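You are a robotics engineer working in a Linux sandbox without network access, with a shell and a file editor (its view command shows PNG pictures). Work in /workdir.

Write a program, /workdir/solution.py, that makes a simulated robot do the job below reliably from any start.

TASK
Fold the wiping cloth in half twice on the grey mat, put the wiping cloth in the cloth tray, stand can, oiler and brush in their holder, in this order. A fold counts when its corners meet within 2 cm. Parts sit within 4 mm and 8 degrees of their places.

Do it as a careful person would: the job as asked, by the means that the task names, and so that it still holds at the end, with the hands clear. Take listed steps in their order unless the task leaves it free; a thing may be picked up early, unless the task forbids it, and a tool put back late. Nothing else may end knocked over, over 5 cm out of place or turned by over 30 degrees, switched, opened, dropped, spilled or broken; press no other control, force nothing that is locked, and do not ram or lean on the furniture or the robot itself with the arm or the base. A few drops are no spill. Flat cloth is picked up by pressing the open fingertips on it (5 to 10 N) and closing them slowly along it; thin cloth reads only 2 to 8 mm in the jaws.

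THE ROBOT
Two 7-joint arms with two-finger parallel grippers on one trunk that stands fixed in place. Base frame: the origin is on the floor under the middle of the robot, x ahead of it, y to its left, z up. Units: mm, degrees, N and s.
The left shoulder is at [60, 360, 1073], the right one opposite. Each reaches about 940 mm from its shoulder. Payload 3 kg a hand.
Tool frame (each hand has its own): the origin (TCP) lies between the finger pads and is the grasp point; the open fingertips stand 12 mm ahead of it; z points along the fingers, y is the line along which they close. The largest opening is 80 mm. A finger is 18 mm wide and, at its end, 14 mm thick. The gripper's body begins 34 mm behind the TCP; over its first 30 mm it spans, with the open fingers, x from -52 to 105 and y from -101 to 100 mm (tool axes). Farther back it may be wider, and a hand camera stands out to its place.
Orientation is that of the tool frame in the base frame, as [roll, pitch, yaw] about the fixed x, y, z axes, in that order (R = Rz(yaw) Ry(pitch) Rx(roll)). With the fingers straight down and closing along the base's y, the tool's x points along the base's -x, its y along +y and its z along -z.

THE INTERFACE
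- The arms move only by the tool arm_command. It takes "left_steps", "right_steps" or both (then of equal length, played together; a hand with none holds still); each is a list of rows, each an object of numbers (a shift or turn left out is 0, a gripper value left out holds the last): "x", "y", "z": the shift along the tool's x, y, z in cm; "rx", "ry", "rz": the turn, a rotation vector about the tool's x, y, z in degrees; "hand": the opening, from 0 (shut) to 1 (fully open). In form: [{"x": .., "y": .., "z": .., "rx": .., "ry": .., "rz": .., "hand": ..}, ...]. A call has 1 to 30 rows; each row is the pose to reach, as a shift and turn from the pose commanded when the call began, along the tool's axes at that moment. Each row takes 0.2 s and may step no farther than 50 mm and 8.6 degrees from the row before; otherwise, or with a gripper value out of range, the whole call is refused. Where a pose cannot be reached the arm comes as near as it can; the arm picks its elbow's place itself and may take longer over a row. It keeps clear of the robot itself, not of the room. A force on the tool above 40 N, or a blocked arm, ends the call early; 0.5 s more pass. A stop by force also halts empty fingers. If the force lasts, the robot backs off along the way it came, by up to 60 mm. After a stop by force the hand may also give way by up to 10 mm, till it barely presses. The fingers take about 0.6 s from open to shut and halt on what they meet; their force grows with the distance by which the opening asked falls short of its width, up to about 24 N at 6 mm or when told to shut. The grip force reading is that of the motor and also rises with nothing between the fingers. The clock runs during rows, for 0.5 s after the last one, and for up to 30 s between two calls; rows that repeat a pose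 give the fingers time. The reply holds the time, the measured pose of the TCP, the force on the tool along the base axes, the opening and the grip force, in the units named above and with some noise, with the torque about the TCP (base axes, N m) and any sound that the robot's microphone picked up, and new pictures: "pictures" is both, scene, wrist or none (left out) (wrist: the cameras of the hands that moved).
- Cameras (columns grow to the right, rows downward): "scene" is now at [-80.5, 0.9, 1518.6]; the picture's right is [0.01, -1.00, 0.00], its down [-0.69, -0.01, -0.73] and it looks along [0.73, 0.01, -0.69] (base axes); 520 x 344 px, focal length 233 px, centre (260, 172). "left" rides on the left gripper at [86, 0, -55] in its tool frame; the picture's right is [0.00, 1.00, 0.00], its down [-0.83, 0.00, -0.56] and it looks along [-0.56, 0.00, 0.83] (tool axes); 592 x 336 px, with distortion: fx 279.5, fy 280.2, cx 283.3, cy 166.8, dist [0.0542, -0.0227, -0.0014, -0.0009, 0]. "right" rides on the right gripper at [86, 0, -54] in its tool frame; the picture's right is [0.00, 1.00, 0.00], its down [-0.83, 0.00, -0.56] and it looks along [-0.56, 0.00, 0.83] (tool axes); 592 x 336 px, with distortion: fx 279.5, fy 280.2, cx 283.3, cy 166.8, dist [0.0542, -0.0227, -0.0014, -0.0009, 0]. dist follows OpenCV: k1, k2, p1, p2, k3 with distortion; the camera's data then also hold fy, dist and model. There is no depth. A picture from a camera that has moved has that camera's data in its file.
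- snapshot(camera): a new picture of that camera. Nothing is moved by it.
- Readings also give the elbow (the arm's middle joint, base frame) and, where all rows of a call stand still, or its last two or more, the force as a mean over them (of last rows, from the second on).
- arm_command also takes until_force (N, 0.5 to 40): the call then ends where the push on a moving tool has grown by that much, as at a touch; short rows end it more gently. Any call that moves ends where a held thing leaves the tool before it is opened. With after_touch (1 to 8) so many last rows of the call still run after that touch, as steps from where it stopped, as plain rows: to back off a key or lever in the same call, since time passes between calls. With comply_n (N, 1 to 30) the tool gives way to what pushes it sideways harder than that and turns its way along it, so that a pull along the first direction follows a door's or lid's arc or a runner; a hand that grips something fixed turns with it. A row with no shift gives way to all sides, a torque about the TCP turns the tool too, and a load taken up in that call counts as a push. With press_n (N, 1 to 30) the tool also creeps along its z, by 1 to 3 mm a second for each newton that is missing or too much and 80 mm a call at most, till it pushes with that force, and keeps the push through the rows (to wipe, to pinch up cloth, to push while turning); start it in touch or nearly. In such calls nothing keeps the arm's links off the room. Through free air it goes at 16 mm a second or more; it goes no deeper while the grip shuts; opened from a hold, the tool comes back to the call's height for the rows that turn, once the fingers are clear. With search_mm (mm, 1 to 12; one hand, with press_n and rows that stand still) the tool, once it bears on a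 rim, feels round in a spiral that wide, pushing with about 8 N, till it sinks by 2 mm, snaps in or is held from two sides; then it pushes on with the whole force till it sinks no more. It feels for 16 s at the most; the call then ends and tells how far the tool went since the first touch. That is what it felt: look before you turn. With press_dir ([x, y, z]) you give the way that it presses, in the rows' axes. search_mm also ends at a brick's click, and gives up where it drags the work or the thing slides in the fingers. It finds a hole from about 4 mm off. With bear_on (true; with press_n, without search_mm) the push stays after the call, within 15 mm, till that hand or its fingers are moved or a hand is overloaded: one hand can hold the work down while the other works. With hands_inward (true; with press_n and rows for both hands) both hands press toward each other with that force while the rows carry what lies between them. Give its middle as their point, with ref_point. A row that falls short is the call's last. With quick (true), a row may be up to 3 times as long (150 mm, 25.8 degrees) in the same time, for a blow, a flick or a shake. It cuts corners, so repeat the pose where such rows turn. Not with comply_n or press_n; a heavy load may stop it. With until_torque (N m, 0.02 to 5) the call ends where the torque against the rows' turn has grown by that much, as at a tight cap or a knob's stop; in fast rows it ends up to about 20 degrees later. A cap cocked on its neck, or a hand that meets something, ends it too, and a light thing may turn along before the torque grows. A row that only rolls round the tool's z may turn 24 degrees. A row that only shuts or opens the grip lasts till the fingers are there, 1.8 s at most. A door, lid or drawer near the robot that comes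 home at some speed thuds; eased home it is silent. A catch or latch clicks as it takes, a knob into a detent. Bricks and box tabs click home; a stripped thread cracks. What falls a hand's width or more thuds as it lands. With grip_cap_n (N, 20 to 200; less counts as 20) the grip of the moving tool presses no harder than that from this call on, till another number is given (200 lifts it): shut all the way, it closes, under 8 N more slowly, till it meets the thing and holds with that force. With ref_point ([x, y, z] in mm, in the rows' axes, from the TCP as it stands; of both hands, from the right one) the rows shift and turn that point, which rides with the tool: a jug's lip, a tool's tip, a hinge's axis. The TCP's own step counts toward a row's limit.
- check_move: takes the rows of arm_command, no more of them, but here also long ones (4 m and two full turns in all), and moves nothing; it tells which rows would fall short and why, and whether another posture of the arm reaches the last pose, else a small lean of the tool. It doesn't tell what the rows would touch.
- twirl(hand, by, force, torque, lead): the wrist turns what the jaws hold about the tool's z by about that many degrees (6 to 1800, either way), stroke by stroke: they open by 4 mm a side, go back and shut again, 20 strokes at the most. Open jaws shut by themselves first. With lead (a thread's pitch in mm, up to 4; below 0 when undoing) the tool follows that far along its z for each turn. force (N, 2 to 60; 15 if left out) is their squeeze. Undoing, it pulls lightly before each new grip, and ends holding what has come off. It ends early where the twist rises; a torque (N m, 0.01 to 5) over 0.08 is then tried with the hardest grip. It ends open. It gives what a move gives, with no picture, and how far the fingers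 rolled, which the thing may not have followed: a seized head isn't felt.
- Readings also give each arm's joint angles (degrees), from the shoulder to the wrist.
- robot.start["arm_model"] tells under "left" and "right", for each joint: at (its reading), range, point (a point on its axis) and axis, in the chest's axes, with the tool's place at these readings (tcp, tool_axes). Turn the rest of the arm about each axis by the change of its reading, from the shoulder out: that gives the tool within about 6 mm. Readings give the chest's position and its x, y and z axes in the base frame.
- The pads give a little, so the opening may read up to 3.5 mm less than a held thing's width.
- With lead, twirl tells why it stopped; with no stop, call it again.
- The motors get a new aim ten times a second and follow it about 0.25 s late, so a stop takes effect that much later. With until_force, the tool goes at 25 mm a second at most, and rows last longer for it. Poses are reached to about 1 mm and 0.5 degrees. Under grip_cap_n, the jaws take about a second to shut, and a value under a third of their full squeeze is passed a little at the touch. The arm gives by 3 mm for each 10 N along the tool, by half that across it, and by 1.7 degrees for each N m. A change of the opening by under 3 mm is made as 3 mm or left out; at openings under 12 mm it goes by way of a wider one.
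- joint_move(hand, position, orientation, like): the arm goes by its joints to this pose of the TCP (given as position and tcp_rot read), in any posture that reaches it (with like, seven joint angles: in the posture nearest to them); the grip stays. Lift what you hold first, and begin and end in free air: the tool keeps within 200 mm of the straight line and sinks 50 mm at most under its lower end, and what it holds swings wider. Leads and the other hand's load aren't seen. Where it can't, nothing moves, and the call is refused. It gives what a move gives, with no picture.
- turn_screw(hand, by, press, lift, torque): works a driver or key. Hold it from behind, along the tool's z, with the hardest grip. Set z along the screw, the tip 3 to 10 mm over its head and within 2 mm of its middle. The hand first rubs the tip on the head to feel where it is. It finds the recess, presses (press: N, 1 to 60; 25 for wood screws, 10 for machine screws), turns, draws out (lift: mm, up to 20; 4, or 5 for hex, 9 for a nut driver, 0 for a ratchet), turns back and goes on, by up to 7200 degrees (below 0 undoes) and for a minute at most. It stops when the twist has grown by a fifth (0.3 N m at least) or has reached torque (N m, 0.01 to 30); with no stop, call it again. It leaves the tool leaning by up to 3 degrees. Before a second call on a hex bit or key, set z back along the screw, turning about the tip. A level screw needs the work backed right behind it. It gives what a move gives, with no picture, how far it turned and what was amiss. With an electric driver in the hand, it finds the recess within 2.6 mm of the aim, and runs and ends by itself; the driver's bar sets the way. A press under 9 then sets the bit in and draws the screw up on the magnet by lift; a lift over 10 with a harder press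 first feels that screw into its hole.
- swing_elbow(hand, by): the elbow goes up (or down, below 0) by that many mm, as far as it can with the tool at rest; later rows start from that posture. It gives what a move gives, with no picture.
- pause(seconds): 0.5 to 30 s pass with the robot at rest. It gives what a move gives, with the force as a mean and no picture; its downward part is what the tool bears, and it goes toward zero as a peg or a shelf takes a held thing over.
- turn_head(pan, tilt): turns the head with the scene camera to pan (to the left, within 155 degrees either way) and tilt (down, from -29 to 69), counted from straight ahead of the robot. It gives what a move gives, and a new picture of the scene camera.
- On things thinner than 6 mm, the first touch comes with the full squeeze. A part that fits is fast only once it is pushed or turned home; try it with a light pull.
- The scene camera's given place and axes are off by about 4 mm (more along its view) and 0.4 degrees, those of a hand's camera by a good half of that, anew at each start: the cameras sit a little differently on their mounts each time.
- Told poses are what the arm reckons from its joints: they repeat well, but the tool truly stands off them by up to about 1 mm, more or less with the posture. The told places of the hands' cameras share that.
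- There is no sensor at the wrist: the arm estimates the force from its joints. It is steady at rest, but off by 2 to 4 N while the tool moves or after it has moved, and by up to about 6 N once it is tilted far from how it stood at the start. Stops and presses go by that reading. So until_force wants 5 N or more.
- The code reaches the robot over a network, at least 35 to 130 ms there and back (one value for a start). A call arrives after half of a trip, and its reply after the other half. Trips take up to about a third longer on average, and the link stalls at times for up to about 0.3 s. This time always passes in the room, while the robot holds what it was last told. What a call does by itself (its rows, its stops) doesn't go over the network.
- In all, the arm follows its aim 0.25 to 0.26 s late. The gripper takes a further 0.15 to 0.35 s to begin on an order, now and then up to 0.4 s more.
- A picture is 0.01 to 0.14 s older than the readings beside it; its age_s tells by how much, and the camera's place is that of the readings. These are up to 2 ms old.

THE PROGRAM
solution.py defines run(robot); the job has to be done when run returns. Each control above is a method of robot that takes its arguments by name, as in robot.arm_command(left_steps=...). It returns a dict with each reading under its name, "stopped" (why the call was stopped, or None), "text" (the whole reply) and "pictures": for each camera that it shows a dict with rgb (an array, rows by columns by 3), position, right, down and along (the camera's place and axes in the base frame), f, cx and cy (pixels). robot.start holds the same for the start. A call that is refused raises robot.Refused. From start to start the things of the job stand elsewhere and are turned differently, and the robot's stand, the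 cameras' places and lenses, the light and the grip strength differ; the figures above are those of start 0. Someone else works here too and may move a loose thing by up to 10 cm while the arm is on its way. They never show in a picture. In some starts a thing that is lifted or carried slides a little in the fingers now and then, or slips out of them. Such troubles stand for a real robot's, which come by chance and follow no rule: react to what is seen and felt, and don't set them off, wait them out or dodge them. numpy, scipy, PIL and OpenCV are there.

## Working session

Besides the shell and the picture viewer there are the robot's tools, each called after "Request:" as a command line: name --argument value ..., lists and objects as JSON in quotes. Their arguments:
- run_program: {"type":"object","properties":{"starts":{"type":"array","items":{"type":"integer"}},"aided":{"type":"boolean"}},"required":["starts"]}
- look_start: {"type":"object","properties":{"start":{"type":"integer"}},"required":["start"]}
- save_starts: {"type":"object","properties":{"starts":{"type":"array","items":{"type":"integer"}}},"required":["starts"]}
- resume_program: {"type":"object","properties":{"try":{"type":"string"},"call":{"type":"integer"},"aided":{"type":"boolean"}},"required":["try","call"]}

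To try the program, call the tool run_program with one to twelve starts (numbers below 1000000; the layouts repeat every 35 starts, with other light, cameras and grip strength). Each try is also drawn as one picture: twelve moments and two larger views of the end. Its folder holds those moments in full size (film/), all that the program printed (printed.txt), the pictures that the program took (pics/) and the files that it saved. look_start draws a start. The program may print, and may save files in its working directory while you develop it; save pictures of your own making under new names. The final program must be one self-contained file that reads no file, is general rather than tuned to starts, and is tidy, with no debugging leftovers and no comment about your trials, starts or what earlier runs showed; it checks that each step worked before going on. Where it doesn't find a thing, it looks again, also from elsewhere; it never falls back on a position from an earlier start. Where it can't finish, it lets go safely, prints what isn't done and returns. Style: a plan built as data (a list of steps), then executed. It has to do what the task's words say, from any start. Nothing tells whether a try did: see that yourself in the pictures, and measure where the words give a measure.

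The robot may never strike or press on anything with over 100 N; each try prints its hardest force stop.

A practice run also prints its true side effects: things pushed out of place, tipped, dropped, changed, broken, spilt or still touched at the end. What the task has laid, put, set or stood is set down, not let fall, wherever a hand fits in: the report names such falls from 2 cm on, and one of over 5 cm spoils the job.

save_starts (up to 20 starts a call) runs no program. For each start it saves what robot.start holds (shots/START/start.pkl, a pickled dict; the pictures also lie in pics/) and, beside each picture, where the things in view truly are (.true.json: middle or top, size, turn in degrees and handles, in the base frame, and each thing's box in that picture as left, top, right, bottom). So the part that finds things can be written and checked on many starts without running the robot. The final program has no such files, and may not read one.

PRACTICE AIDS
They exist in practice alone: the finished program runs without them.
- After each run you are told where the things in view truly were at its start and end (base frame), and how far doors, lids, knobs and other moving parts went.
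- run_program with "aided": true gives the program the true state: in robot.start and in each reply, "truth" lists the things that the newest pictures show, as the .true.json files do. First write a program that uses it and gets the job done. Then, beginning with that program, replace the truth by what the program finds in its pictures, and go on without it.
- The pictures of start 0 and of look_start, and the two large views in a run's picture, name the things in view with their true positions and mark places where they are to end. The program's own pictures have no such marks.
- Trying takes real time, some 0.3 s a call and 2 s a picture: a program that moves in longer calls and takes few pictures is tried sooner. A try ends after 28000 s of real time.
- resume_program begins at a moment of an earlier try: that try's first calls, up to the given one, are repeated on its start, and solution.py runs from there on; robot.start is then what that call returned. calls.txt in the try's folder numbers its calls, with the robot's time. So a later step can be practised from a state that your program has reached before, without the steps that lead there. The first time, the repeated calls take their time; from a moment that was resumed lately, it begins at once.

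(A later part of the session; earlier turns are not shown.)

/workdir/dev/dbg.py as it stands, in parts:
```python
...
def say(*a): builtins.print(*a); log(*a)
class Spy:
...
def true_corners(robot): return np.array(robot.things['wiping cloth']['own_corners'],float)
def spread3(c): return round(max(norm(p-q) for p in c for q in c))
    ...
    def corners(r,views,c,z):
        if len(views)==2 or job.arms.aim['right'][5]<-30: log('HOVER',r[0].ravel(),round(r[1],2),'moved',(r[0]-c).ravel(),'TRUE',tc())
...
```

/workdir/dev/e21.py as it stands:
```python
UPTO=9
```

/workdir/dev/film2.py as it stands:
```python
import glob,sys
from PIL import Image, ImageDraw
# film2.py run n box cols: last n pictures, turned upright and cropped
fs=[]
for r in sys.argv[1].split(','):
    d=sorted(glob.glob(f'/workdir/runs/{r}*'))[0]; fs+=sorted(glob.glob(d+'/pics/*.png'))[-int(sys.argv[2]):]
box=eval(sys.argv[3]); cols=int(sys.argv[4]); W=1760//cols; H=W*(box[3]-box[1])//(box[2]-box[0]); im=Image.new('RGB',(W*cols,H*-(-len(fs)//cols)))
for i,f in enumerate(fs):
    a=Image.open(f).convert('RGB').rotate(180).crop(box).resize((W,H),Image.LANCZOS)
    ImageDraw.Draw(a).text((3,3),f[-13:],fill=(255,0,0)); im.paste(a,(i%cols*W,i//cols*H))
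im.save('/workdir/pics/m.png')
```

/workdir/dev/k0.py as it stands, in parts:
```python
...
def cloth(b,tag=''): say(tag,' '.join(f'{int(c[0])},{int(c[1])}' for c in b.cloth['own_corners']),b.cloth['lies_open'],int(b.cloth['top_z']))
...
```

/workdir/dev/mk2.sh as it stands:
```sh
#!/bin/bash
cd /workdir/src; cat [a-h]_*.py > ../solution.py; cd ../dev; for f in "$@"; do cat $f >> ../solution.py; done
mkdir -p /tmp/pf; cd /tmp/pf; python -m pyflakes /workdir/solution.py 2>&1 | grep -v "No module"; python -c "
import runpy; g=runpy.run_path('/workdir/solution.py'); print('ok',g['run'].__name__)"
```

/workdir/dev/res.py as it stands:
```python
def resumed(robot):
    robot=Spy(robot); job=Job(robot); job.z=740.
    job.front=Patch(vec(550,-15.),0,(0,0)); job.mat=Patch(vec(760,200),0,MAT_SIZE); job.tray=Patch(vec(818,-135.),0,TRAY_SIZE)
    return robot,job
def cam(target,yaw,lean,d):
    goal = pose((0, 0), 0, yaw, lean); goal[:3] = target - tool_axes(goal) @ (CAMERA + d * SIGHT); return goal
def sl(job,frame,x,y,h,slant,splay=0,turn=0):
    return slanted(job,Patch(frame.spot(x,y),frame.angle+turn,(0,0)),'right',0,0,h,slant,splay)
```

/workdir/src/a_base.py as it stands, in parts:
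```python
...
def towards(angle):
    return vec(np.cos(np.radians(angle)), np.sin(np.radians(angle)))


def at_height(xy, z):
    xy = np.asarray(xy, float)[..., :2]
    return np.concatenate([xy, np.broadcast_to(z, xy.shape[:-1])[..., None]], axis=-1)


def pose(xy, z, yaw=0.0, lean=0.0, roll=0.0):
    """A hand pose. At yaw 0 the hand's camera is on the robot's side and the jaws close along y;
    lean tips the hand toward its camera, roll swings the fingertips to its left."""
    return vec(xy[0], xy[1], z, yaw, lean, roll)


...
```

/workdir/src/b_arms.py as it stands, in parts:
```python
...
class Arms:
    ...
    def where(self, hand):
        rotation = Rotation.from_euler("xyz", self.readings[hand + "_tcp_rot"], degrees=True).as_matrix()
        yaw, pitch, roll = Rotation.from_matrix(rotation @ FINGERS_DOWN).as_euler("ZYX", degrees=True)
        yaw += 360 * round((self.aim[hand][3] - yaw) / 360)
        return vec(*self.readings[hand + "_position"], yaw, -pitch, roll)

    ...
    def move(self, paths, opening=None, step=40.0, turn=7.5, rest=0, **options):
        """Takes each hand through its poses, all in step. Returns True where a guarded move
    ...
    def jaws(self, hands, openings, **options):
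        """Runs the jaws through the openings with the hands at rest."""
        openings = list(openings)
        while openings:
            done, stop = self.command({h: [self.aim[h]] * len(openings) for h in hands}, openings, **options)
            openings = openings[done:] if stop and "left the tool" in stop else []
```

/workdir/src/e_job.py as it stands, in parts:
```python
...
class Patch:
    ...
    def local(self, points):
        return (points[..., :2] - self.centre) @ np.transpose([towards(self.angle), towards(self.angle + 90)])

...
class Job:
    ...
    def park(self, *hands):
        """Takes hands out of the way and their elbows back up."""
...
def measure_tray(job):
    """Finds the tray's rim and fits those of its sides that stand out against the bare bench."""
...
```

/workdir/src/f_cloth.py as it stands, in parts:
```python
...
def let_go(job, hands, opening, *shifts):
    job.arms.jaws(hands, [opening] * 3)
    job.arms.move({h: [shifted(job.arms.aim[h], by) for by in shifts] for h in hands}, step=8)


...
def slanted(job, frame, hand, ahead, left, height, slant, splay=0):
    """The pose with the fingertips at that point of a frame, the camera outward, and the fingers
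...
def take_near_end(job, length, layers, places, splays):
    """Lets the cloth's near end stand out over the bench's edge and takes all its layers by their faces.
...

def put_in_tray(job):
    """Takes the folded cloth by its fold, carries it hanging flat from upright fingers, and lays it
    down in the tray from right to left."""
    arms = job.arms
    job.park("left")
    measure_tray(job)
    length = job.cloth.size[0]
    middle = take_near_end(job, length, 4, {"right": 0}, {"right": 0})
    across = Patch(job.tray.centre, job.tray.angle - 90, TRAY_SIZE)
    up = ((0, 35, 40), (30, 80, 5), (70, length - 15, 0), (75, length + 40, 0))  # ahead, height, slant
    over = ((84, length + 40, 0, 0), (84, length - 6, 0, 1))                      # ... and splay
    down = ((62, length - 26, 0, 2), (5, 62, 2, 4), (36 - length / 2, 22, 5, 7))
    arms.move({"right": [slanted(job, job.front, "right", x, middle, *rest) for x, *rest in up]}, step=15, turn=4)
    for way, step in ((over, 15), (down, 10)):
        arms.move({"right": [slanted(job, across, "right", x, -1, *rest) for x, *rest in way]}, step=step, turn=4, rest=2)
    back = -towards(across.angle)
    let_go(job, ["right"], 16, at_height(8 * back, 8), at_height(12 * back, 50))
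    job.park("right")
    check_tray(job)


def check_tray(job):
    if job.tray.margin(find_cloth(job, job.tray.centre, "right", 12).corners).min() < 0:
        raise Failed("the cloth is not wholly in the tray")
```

View /workdir/pics/m.png

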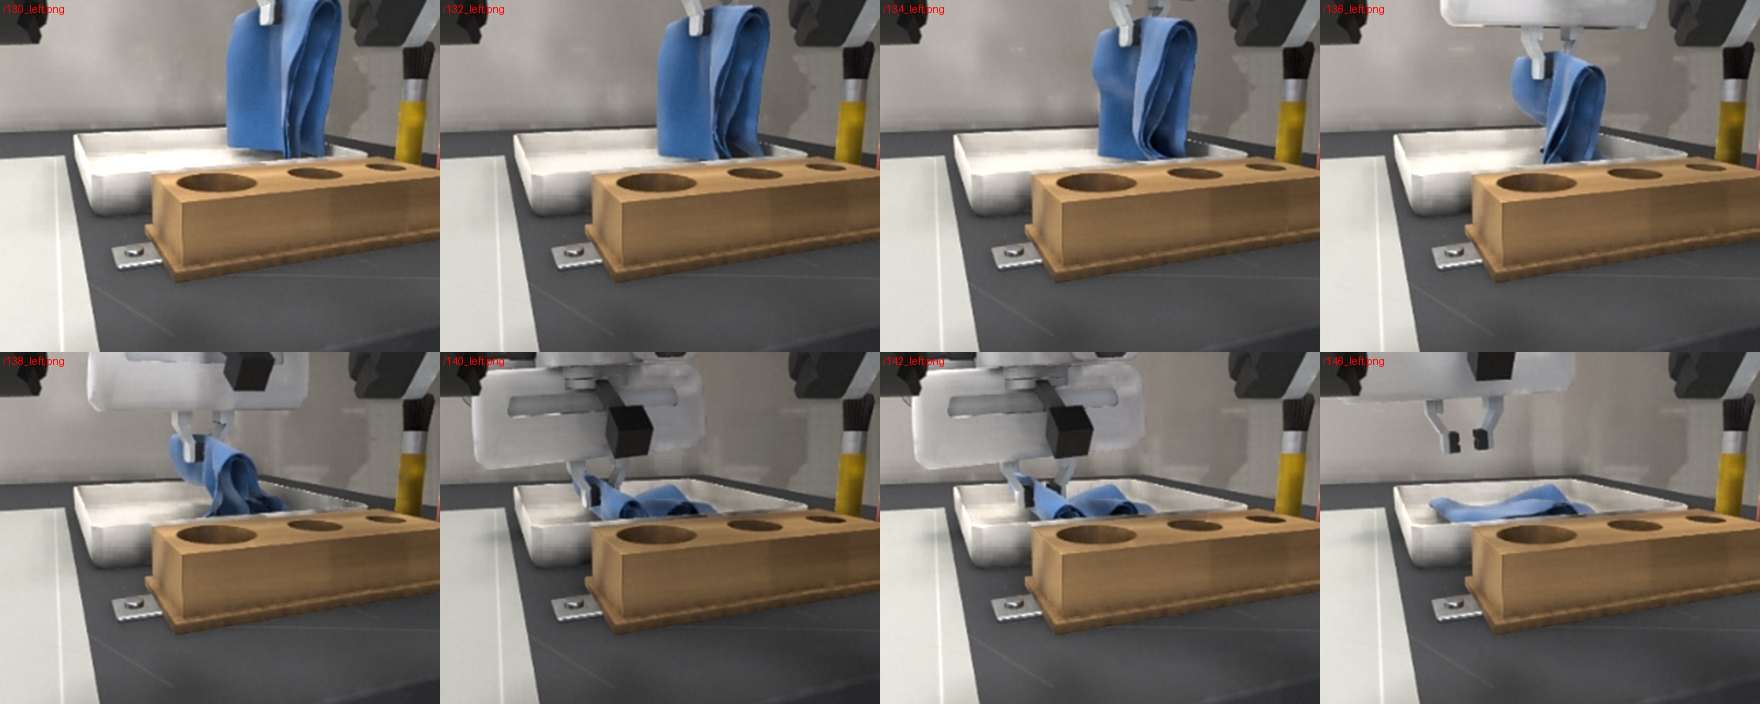

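```bash
cd /workdir/dev; cat > e28.py <<'EOF'
WAY=((-240,0,138,0),(-190,0,125,0),(-120,0,90,2),(-40,0,52,8),(36,0,22,19))
def run(robot):
    robot,job=resumed(robot); arms=job.arms; front=job.front; length=146
    def snap(tag):
        robot.snapshot(camera='left'); c=true_corners(robot); say(tag,(c[:,0]-818).astype(int).tolist(),(c[:,1]+135).astype(int).tolist(),(c[:,2]-744).astype(int).tolist())
    y=front.local(arms.where('right'))[1]
    arms.move({'right':[sl(job,front,0,y,35,40),sl(job,front,30,y,80,5),sl(job,front,60,y,130,0),sl(job,front,50,y,185,0)]},step=15,turn=4)
    f=job.tray
    arms.move({'right':sl(job,f,WAY[0][0],0,185,0)},step=15,turn=4)
    arms.move({'left':[pose((600,350),1000),pose((720,130),860,-90,45)]})
    for w in WAY:
        arms.move({'right':sl(job,f,*w)},step=12,turn=4); snap(w)
    ahead = towards(f.angle)
    arms.jaws(['right'],[16]*3); snap('open')
    let_go(job, ["right"], 16, at_height(8 * ahead, 6), at_height(12 * ahead, 50)); snap('gone')
    job.park("left","right"); check_tray(job); say(spread3(true_corners(robot)),job.cloth.corners.ravel())
EOF
./mk2.sh dbg.py res.py e28.py
```

```text
ok run
```

Request:
resume_program --try "036_start27" --call 96 --aided true

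```text
start 27: the program ran to its end; ended at 272 s after 24 calls; force stops 0; side effects: none; picture: runs/038_start27/film.png
truly, at the start (base frame, mm): wiping cloth middle [765.0, 195.0, 742.0], its own corners [[604.0, 327.0, 741.0], [633.0, 33.0, 741.0], [926.0, 79.0, 741.0], [899.0, 343.0, 741.0]], 95% lying open; grey mat top [760.0, 200.0, 740.0], turned -90.0 degrees; cloth tray top [818.0, -135.0, 744.0], turned -90.0 degrees; cleaner can middle [652.0, -277.0, 802.0], turned -82.0 degrees; oiler middle [634.0, -351.0, 792.0], turned -61.0 degrees; dusting brush middle [723.0, -295.0, 799.0], turned -118.0 degrees; cloth tray middle [818.0, -135.0, 755.0], turned -90.0 degrees
truly, at the end (base frame, mm): wiping cloth middle [819.0, -137.0, 748.0], its own corners [[747.0, -204.0, 746.0], [743.0, -208.0, 748.0], [744.0, -204.0, 750.0], [753.0, -205.0, 745.0]], 26% lying open; grey mat top [760.0, 200.0, 740.0], turned -90.0 degrees; cloth tray top [818.0, -135.0, 744.0], turned -90.0 degrees; cleaner can middle [652.0, -277.0, 802.0], turned -82.0 degrees; oiler middle [634.0, -351.0, 792.0], turned -61.0 degrees; dusting brush middle [723.0, -295.0, 799.0], turned -118.0 degrees; cloth tray middle [818.0, -135.0, 755.0], turned -90.0 degrees
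(-240, 0, 138, 0) [-247, -254, -256, -230] [-66, -66, -64, -68] [6, 5, 8, 13]
(-190, 0, 125, 0) [-210, -215, -218, -208] [-71, -73, -70, -72] [-3, -3, -2, 3]
(-120, 0, 90, 2) [-208, -212, -213, -200] [-72, -75, -71, -73] [34, 37, 38, 33]
(-40, 0, 52, 8) [-124, -127, -128, -116] [-73, -77, -73, -75] [34, 37, 39, 30]
(36, 0, 22, 19) [-71, -75, -76, -65] [-69, -73, -69, -70] [2, 5, 6, 1]
open [-71, -75, -76, -65] [-69, -73, -69, -70] [2, 5, 6, 1]
gone [-71, -75, -74, -65] [-69, -73, -69, -70] [2, 4, 6, 1]
11 [ 742.9  -65.4  742.3 -209.3  893.2 -209.7  893.   -63.6]
```

```bash
cd /workdir/dev; python film2.py 038 8 "(120,40,480,310)" 4
```

```text
(no output)
```

View /workdir/pics/m.png

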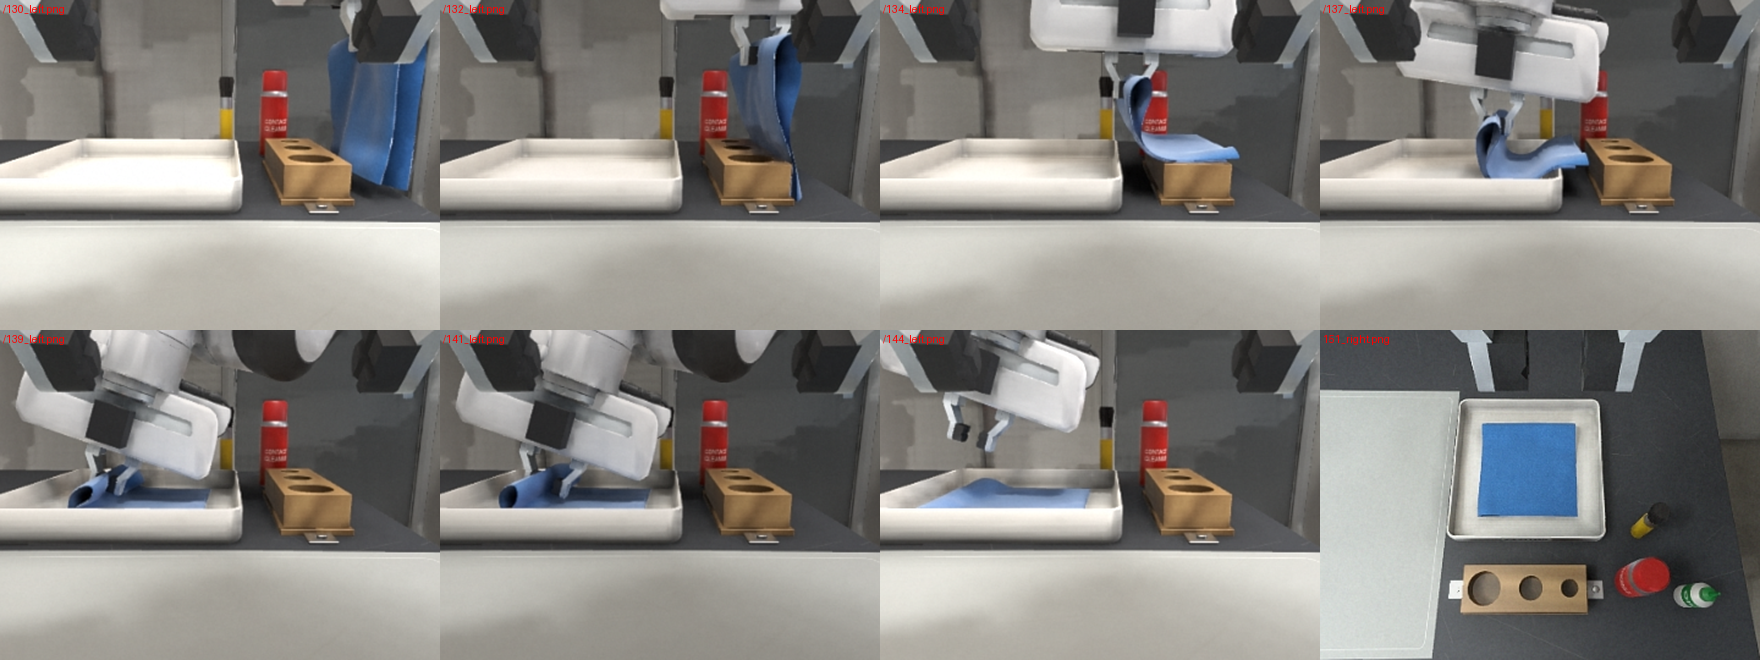

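```bash
cd /workdir/src; python - <<'EOF'
p='f_cloth.py'; s=open(p).read()
old=s[s.index('def put_in_tray(job):'):s.index('def check_tray(job):')]
new='''def put_in_tray(job):
    """Takes the folded cloth by its fold, carries it hanging from upright fingers, and draws it
    over the holder and the near rim into the tray, which keeps its layers flat and taut."""
    arms = job.arms
    job.park("left")
    measure_tray(job)
    length = job.cloth.size[0]
    middle = take_near_end(job, length, 4, {"right": 0}, {"right": 0})
    run_up = job.tray.local(job.holder.centre)[0] - 64
    up = ((0, 35, 40), (30, 80, 5), (60, length - 15, 0), (50, length + 40, 0))  # ahead, height, slant
    over = ((run_up, length + 40, 0), (run_up, length - 6, 0))
    down = ((run_up + 50, length - 20, 0), (-120, 90, 2), (-40, 52, 8), (length / 2 - 37, 22, 19))
    for frame, left, way in ((job.front, middle, up), (job.tray, 1, over), (job.tray, 1, down)):
        arms.move({"right": [slanted(job, frame, "right", x, left, *rest) for x, *rest in way]}, step=13, turn=4, rest=1)
    ahead = towards(job.tray.angle)
    let_go(job, ["right"], 16, at_height(8 * ahead, 6), at_height(12 * ahead, 50))
    job.park("right")
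    check_tray(job)


'''
s=s.replace(old,new); open(p,'w').write(s)
EOF
cd ../dev; ./mk2.sh dbg.py e21.py
```

```text
ok run
```

Request:
run_program --starts '[12,4,2,27,30,31,32,33,34,0,13,15]' --aided true

```text
start 12: the program ran to its end; ended at 278 s after 106 calls; force stops 0; side effects: none; picture: runs/039_start12/film.png
truly, at the start (base frame, mm): wiping cloth middle [765.0, 195.0, 742.0], its own corners [[604.0, 327.0, 741.0], [633.0, 33.0, 741.0], [926.0, 79.0, 741.0], [899.0, 343.0, 741.0]], 95% lying open; grey mat top [760.0, 200.0, 740.0], turned -90.0 degrees; cloth tray top [818.0, -135.0, 744.0], turned -90.0 degrees; cleaner can middle [626.0, -275.0, 802.0], turned -117.0 degrees; oiler middle [839.0, -296.0, 792.0], turned -81.0 degrees; dusting brush middle [744.0, -302.0, 799.0], turned -112.0 degrees
truly, at the end (base frame, mm): wiping cloth middle [816.0, -136.0, 748.0], its own corners [[746.0, -202.0, 747.0], [741.0, -208.0, 748.0], [741.0, -205.0, 750.0], [748.0, -200.0, 745.0]], 26% lying open; grey mat top [760.0, 200.0, 740.0], turned -90.0 degrees; cloth tray top [818.0, -135.0, 744.0], turned -90.0 degrees; cleaner can middle [626.0, -275.0, 802.0], turned -117.0 degrees; oiler middle [839.0, -296.0, 792.0], turned -81.0 degrees; dusting brush middle [744.0, -302.0, 799.0], turned -112.0 degrees
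fold 4 fold 10 put  11 [550.1 -16.3]

start 4: the program ran to its end; ended at 268 s after 106 calls; force stops 0; side effects: none; picture: runs/039_start4/film.png
truly, at the start (base frame, mm): wiping cloth middle [765.0, 195.0, 742.0], its own corners [[604.0, 327.0, 741.0], [633.0, 33.0, 741.0], [926.0, 79.0, 741.0], [899.0, 343.0, 741.0]], 95% lying open; grey mat top [760.0, 200.0, 740.0], turned -90.0 degrees; cloth tray top [818.0, -135.0, 744.0], turned -90.0 degrees; cleaner can middle [586.0, -308.0, 802.0], turned -89.0 degrees; oiler middle [734.0, -287.0, 792.0], turned -116.0 degrees; dusting brush middle [706.0, -337.0, 799.0], turned -56.0 degrees; cloth tray middle [818.0, -135.0, 755.0], turned -90.0 degrees
truly, at the end (base frame, mm): wiping cloth middle [817.0, -136.0, 748.0], its own corners [[747.0, -203.0, 747.0], [740.0, -206.0, 749.0], [741.0, -203.0, 750.0], [750.0, -202.0, 745.0]], 26% lying open; grey mat top [760.0, 200.0, 740.0], turned -90.0 degrees; cloth tray top [818.0, -135.0, 744.0], turned -90.0 degrees; cleaner can middle [586.0, -308.0, 802.0], turned -89.0 degrees; oiler middle [734.0, -287.0, 792.0], turned -116.0 degrees; dusting brush middle [706.0, -337.0, 799.0], turned -56.0 degrees
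fold 4 fold 6 put  11 [549.7 -14.9]

start 2: the program ran to its end; ended at 261 s after 106 calls; force stops 0; side effects: none; picture: runs/039_start2/film.png
truly, at the start (base frame, mm): wiping cloth middle [765.0, 195.0, 742.0], its own corners [[604.0, 327.0, 741.0], [633.0, 33.0, 741.0], [926.0, 79.0, 741.0], [899.0, 343.0, 741.0]], 95% lying open; grey mat top [760.0, 200.0, 740.0], turned -90.0 degrees; cloth tray top [818.0, -135.0, 744.0], turned -90.0 degrees; cleaner can middle [600.0, -264.0, 802.0], turned -120.0 degrees; oiler middle [651.0, -328.0, 792.0], turned -87.0 degrees; dusting brush middle [716.0, -311.0, 799.0], turned -97.0 degrees; cloth tray middle [818.0, -135.0, 755.0], turned -90.0 degrees
truly, at the end (base frame, mm): wiping cloth middle [815.0, -134.0, 748.0], its own corners [[742.0, -200.0, 747.0], [738.0, -203.0, 749.0], [739.0, -200.0, 750.0], [746.0, -200.0, 745.0]], 26% lying open; grey mat top [760.0, 200.0, 740.0], turned -90.0 degrees; cloth tray top [818.0, -135.0, 744.0], turned -90.0 degrees; cleaner can middle [600.0, -264.0, 802.0], turned -120.0 degrees; oiler middle [651.0, -328.0, 792.0], turned -87.0 degrees; dusting brush middle [716.0, -311.0, 799.0], turned -97.0 degrees
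fold 5 fold 5 put  9 [550. -17.]

start 27: the program ran to its end; ended at 259 s after 106 calls; force stops 0; side effects: none; picture: runs/039_start27/film.png
truly, at the start (base frame, mm): wiping cloth middle [765.0, 195.0, 742.0], its own corners [[604.0, 327.0, 741.0], [633.0, 33.0, 741.0], [926.0, 79.0, 741.0], [899.0, 343.0, 741.0]], 95% lying open; grey mat top [760.0, 200.0, 740.0], turned -90.0 degrees; cloth tray top [818.0, -135.0, 744.0], turned -90.0 degrees; cleaner can middle [652.0, -277.0, 802.0], turned -82.0 degrees; oiler middle [634.0, -351.0, 792.0], turned -61.0 degrees; dusting brush middle [723.0, -295.0, 799.0], turned -118.0 degrees; cloth tray middle [818.0, -135.0, 755.0], turned -90.0 degrees
truly, at the end (base frame, mm): wiping cloth middle [815.0, -135.0, 748.0], its own corners [[745.0, -203.0, 747.0], [738.0, -204.0, 749.0], [739.0, -202.0, 750.0], [747.0, -201.0, 745.0]], 26% lying open; grey mat top [760.0, 200.0, 740.0], turned -90.0 degrees; cloth tray top [818.0, -135.0, 744.0], turned -90.0 degrees; cleaner can middle [652.0, -277.0, 802.0], turned -82.0 degrees; oiler middle [634.0, -351.0, 792.0], turned -61.0 degrees; dusting brush middle [723.0, -295.0, 799.0], turned -118.0 degrees
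fold 5 fold 9 put  10 [549.8 -14.9]

start 30: the program ran to its end; ended at 262 s after 106 calls; force stops 0; side effects: none; picture: runs/039_start30/film.png
truly, at the start (base frame, mm): wiping cloth middle [765.0, 195.0, 742.0], its own corners [[604.0, 327.0, 741.0], [633.0, 33.0, 741.0], [926.0, 79.0, 741.0], [899.0, 343.0, 741.0]], 95% lying open; grey mat top [760.0, 200.0, 740.0], turned -90.0 degrees; cloth tray top [818.0, -135.0, 744.0], turned -90.0 degrees; cleaner can middle [606.0, -334.0, 802.0], turned -94.0 degrees; oiler middle [723.0, -290.0, 792.0], turned -74.0 degrees; dusting brush middle [771.0, -314.0, 799.0], turned -108.0 degrees; cloth tray middle [818.0, -135.0, 755.0], turned -90.0 degrees
truly, at the end (base frame, mm): wiping cloth middle [818.0, -137.0, 748.0], its own corners [[749.0, -206.0, 747.0], [741.0, -206.0, 749.0], [742.0, -204.0, 750.0], [751.0, -204.0, 745.0]], 26% lying open; grey mat top [760.0, 200.0, 740.0], turned -90.0 degrees; cloth tray top [818.0, -135.0, 744.0], turned -90.0 degrees; cleaner can middle [606.0, -334.0, 802.0], turned -94.0 degrees; oiler middle [723.0, -290.0, 792.0], turned -74.0 degrees; dusting brush middle [771.0, -314.0, 799.0], turned -108.0 degrees
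fold 4 fold 6 put  11 [549.5 -13.6]

start 31: the program ran to its end; ended at 262 s after 106 calls; force stops 0; side effects: none; picture: runs/039_start31/film.png
truly, at the start (base frame, mm): wiping cloth middle [765.0, 195.0, 742.0], its own corners [[604.0, 327.0, 741.0], [633.0, 33.0, 741.0], [926.0, 79.0, 741.0], [899.0, 343.0, 741.0]], 95% lying open; grey mat top [760.0, 200.0, 740.0], turned -90.0 degrees; cloth tray top [818.0, -135.0, 744.0], turned -90.0 degrees; cleaner can middle [614.0, -290.0, 802.0], turned -122.0 degrees; oiler middle [680.0, -290.0, 792.0], turned -108.0 degrees; dusting brush middle [733.0, -349.0, 799.0], turned -118.0 degrees; cloth tray middle [818.0, -135.0, 755.0], turned -90.0 degrees
truly, at the end (base frame, mm): wiping cloth middle [818.0, -134.0, 748.0], its own corners [[746.0, -199.0, 747.0], [741.0, -203.0, 749.0], [742.0, -200.0, 750.0], [749.0, -198.0, 745.0]], 26% lying open; grey mat top [760.0, 200.0, 740.0], turned -90.0 degrees; cloth tray top [818.0, -135.0, 744.0], turned -90.0 degrees; cleaner can middle [614.0, -290.0, 802.0], turned -122.0 degrees; oiler middle [680.0, -290.0, 792.0], turned -108.0 degrees; dusting brush middle [733.0, -349.0, 799.0], turned -118.0 degrees
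fold 4 fold 6 put  10 [550.  -16.3]

start 32: the program ran to its end; ended at 267 s after 106 calls; force stops 0; side effects: none; picture: runs/039_start32/film.png
truly, at the start (base frame, mm): wiping cloth middle [765.0, 195.0, 742.0], its own corners [[604.0, 327.0, 741.0], [633.0, 33.0, 741.0], [926.0, 79.0, 741.0], [899.0, 343.0, 741.0]], 95% lying open; grey mat top [760.0, 200.0, 740.0], turned -90.0 degrees; cloth tray top [818.0, -135.0, 744.0], turned -90.0 degrees; cleaner can middle [616.0, -349.0, 802.0], turned -105.0 degrees; oiler middle [614.0, -278.0, 792.0], turned -86.0 degrees; dusting brush middle [744.0, -324.0, 799.0], turned -63.0 degrees
truly, at the end (base frame, mm): wiping cloth middle [816.0, -137.0, 748.0], its own corners [[745.0, -202.0, 747.0], [738.0, -206.0, 749.0], [739.0, -204.0, 750.0], [747.0, -200.0, 745.0]], 26% lying open; grey mat top [760.0, 200.0, 740.0], turned -90.0 degrees; cloth tray top [818.0, -135.0, 744.0], turned -90.0 degrees; cleaner can middle [616.0, -349.0, 802.0], turned -105.0 degrees; oiler middle [614.0, -278.0, 792.0], turned -86.0 degrees; dusting brush middle [744.0, -324.0, 799.0], turned -63.0 degrees
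fold 4 fold 7 put  12 [551.1 -15. ]

start 33: the program ran to its end; ended at 268 s after 106 calls; force stops 0; side effects: none; picture: runs/039_start33/film.png
truly, at the start (base frame, mm): wiping cloth middle [765.0, 195.0, 742.0], its own corners [[604.0, 327.0, 741.0], [633.0, 33.0, 741.0], [926.0, 79.0, 741.0], [899.0, 343.0, 741.0]], 95% lying open; grey mat top [760.0, 200.0, 740.0], turned -90.0 degrees; cloth tray top [818.0, -135.0, 744.0], turned -90.0 degrees; cleaner can middle [635.0, -315.0, 802.0], turned -101.0 degrees; oiler middle [714.0, -278.0, 792.0], turned -103.0 degrees; dusting brush middle [781.0, -290.0, 799.0], turned -50.0 degrees
truly, at the end (base frame, mm): wiping cloth middle [818.0, -131.0, 748.0], its own corners [[741.0, -197.0, 747.0], [740.0, -197.0, 749.0], [742.0, -195.0, 750.0], [748.0, -197.0, 745.0]], 26% lying open; grey mat top [760.0, 200.0, 740.0], turned -90.0 degrees; cloth tray top [818.0, -135.0, 744.0], turned -90.0 degrees; cleaner can middle [635.0, -315.0, 802.0], turned -101.0 degrees; oiler middle [714.0, -278.0, 792.0], turned -103.0 degrees; dusting brush middle [781.0, -290.0, 799.0], turned -50.0 degrees
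fold 4 fold 9 put  9 [549.7 -16.6]

start 34: the program ran to its end; ended at 262 s after 106 calls; force stops 0; side effects: none; picture: runs/039_start34/film.png
truly, at the start (base frame, mm): wiping cloth middle [765.0, 195.0, 742.0], its own corners [[604.0, 327.0, 741.0], [633.0, 33.0, 741.0], [926.0, 79.0, 741.0], [899.0, 343.0, 741.0]], 95% lying open; grey mat top [760.0, 200.0, 740.0], turned -90.0 degrees; cloth tray top [818.0, -135.0, 744.0], turned -90.0 degrees; cleaner can middle [625.0, -284.0, 802.0], turned -121.0 degrees; oiler middle [704.0, -354.0, 792.0], turned -87.0 degrees; dusting brush middle [836.0, -293.0, 799.0], turned -57.0 degrees
truly, at the end (base frame, mm): wiping cloth middle [817.0, -133.0, 748.0], its own corners [[742.0, -197.0, 747.0], [740.0, -202.0, 749.0], [742.0, -199.0, 750.0], [747.0, -198.0, 745.0]], 26% lying open; grey mat top [760.0, 200.0, 740.0], turned -90.0 degrees; cloth tray top [818.0, -135.0, 744.0], turned -90.0 degrees; cleaner can middle [625.0, -284.0, 802.0], turned -121.0 degrees; oiler middle [704.0, -354.0, 792.0], turned -87.0 degrees; dusting brush middle [836.0, -293.0, 799.0], turned -57.0 degrees
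fold 4 fold 5 put  9 [549.6 -15.1]

start 0: the program ran to its end; ended at 260 s after 106 calls; force stops 0; side effects: none; picture: runs/039_start0/film.png
truly, at the start (base frame, mm): wiping cloth middle [765.0, 195.0, 742.0], its own corners [[604.0, 327.0, 741.0], [633.0, 33.0, 741.0], [926.0, 79.0, 741.0], [899.0, 343.0, 741.0]], 95% lying open; grey mat top [760.0, 200.0, 740.0], turned -90.0 degrees; cloth tray top [818.0, -135.0, 744.0], turned -90.0 degrees; cleaner can middle [654.0, -308.0, 802.0], turned -65.0 degrees; oiler middle [858.0, -324.0, 792.0], turned -79.0 degrees; dusting brush middle [785.0, -331.0, 799.0], turned -78.0 degrees
truly, at the end (base frame, mm): wiping cloth middle [816.0, -134.0, 748.0], its own corners [[742.0, -200.0, 747.0], [739.0, -201.0, 749.0], [741.0, -199.0, 751.0], [748.0, -201.0, 745.0]], 26% lying open; grey mat top [760.0, 200.0, 740.0], turned -90.0 degrees; cloth tray top [818.0, -135.0, 744.0], turned -90.0 degrees; cleaner can middle [654.0, -308.0, 802.0], turned -65.0 degrees; oiler middle [858.0, -324.0, 792.0], turned -79.0 degrees; dusting brush middle [785.0, -331.0, 799.0], turned -78.0 degrees
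fold 4 fold 7 put  10 [548.8 -15.9]

start 13: the program ran to its end; ended at 265 s after 106 calls; force stops 0; side effects: none; picture: runs/039_start13/film.png
truly, at the start (base frame, mm): wiping cloth middle [765.0, 195.0, 742.0], its own corners [[604.0, 327.0, 741.0], [633.0, 33.0, 741.0], [926.0, 79.0, 741.0], [899.0, 343.0, 741.0]], 95% lying open; grey mat top [760.0, 200.0, 740.0], turned -90.0 degrees; cloth tray top [818.0, -135.0, 744.0], turned -90.0 degrees; cleaner can middle [667.0, -315.0, 802.0], turned -75.0 degrees; oiler middle [729.0, -295.0, 792.0], turned -84.0 degrees; dusting brush middle [820.0, -296.0, 799.0], turned -110.0 degrees
truly, at the end (base frame, mm): wiping cloth middle [818.0, -137.0, 748.0], its own corners [[747.0, -204.0, 747.0], [743.0, -209.0, 749.0], [743.0, -206.0, 750.0], [750.0, -203.0, 745.0]], 27% lying open; grey mat top [760.0, 200.0, 740.0], turned -90.0 degrees; cloth tray top [818.0, -135.0, 744.0], turned -90.0 degrees; cleaner can middle [667.0, -315.0, 802.0], turned -75.0 degrees; oiler middle [729.0, -295.0, 792.0], turned -84.0 degrees; dusting brush middle [820.0, -296.0, 799.0], turned -110.0 degrees
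fold 4 fold 6 put  10 [550.5 -14.3]

start 15: the program ran to its end; ended at 261 s after 106 calls; force stops 0; side effects: none; picture: runs/039_start15/film.png
truly, at the start (base frame, mm): wiping cloth middle [765.0, 195.0, 742.0], its own corners [[604.0, 327.0, 741.0], [633.0, 33.0, 741.0], [926.0, 79.0, 741.0], [899.0, 343.0, 741.0]], 95% lying open; grey mat top [760.0, 200.0, 740.0], turned -90.0 degrees; cloth tray top [818.0, -135.0, 744.0], turned -90.0 degrees; cleaner can middle [666.0, -292.0, 802.0], turned -66.0 degrees; oiler middle [717.0, -353.0, 792.0], turned -80.0 degrees; dusting brush middle [766.0, -354.0, 799.0], turned -57.0 degrees; cloth tray middle [818.0, -135.0, 755.0], turned -90.0 degrees
truly, at the end (base frame, mm): wiping cloth middle [817.0, -136.0, 748.0], its own corners [[747.0, -202.0, 747.0], [739.0, -205.0, 749.0], [740.0, -202.0, 750.0], [750.0, -202.0, 745.0]], 26% lying open; grey mat top [760.0, 200.0, 740.0], turned -90.0 degrees; cloth tray top [818.0, -135.0, 744.0], turned -90.0 degrees; cleaner can middle [666.0, -292.0, 802.0], turned -66.0 degrees; oiler middle [717.0, -353.0, 792.0], turned -80.0 degrees; dusting brush middle [766.0, -354.0, 799.0], turned -57.0 degrees
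fold 4 fold 7 put  12 [549.9 -13.5]
```

```bash
cd /workdir/src; sed -i 's|(length / 2 - 37, 22, 19))|(length / 2 - 36, 22, 19))|' f_cloth.py; cd ../dev; ./mk2.sh dbg.py
```

```text
ok run
```

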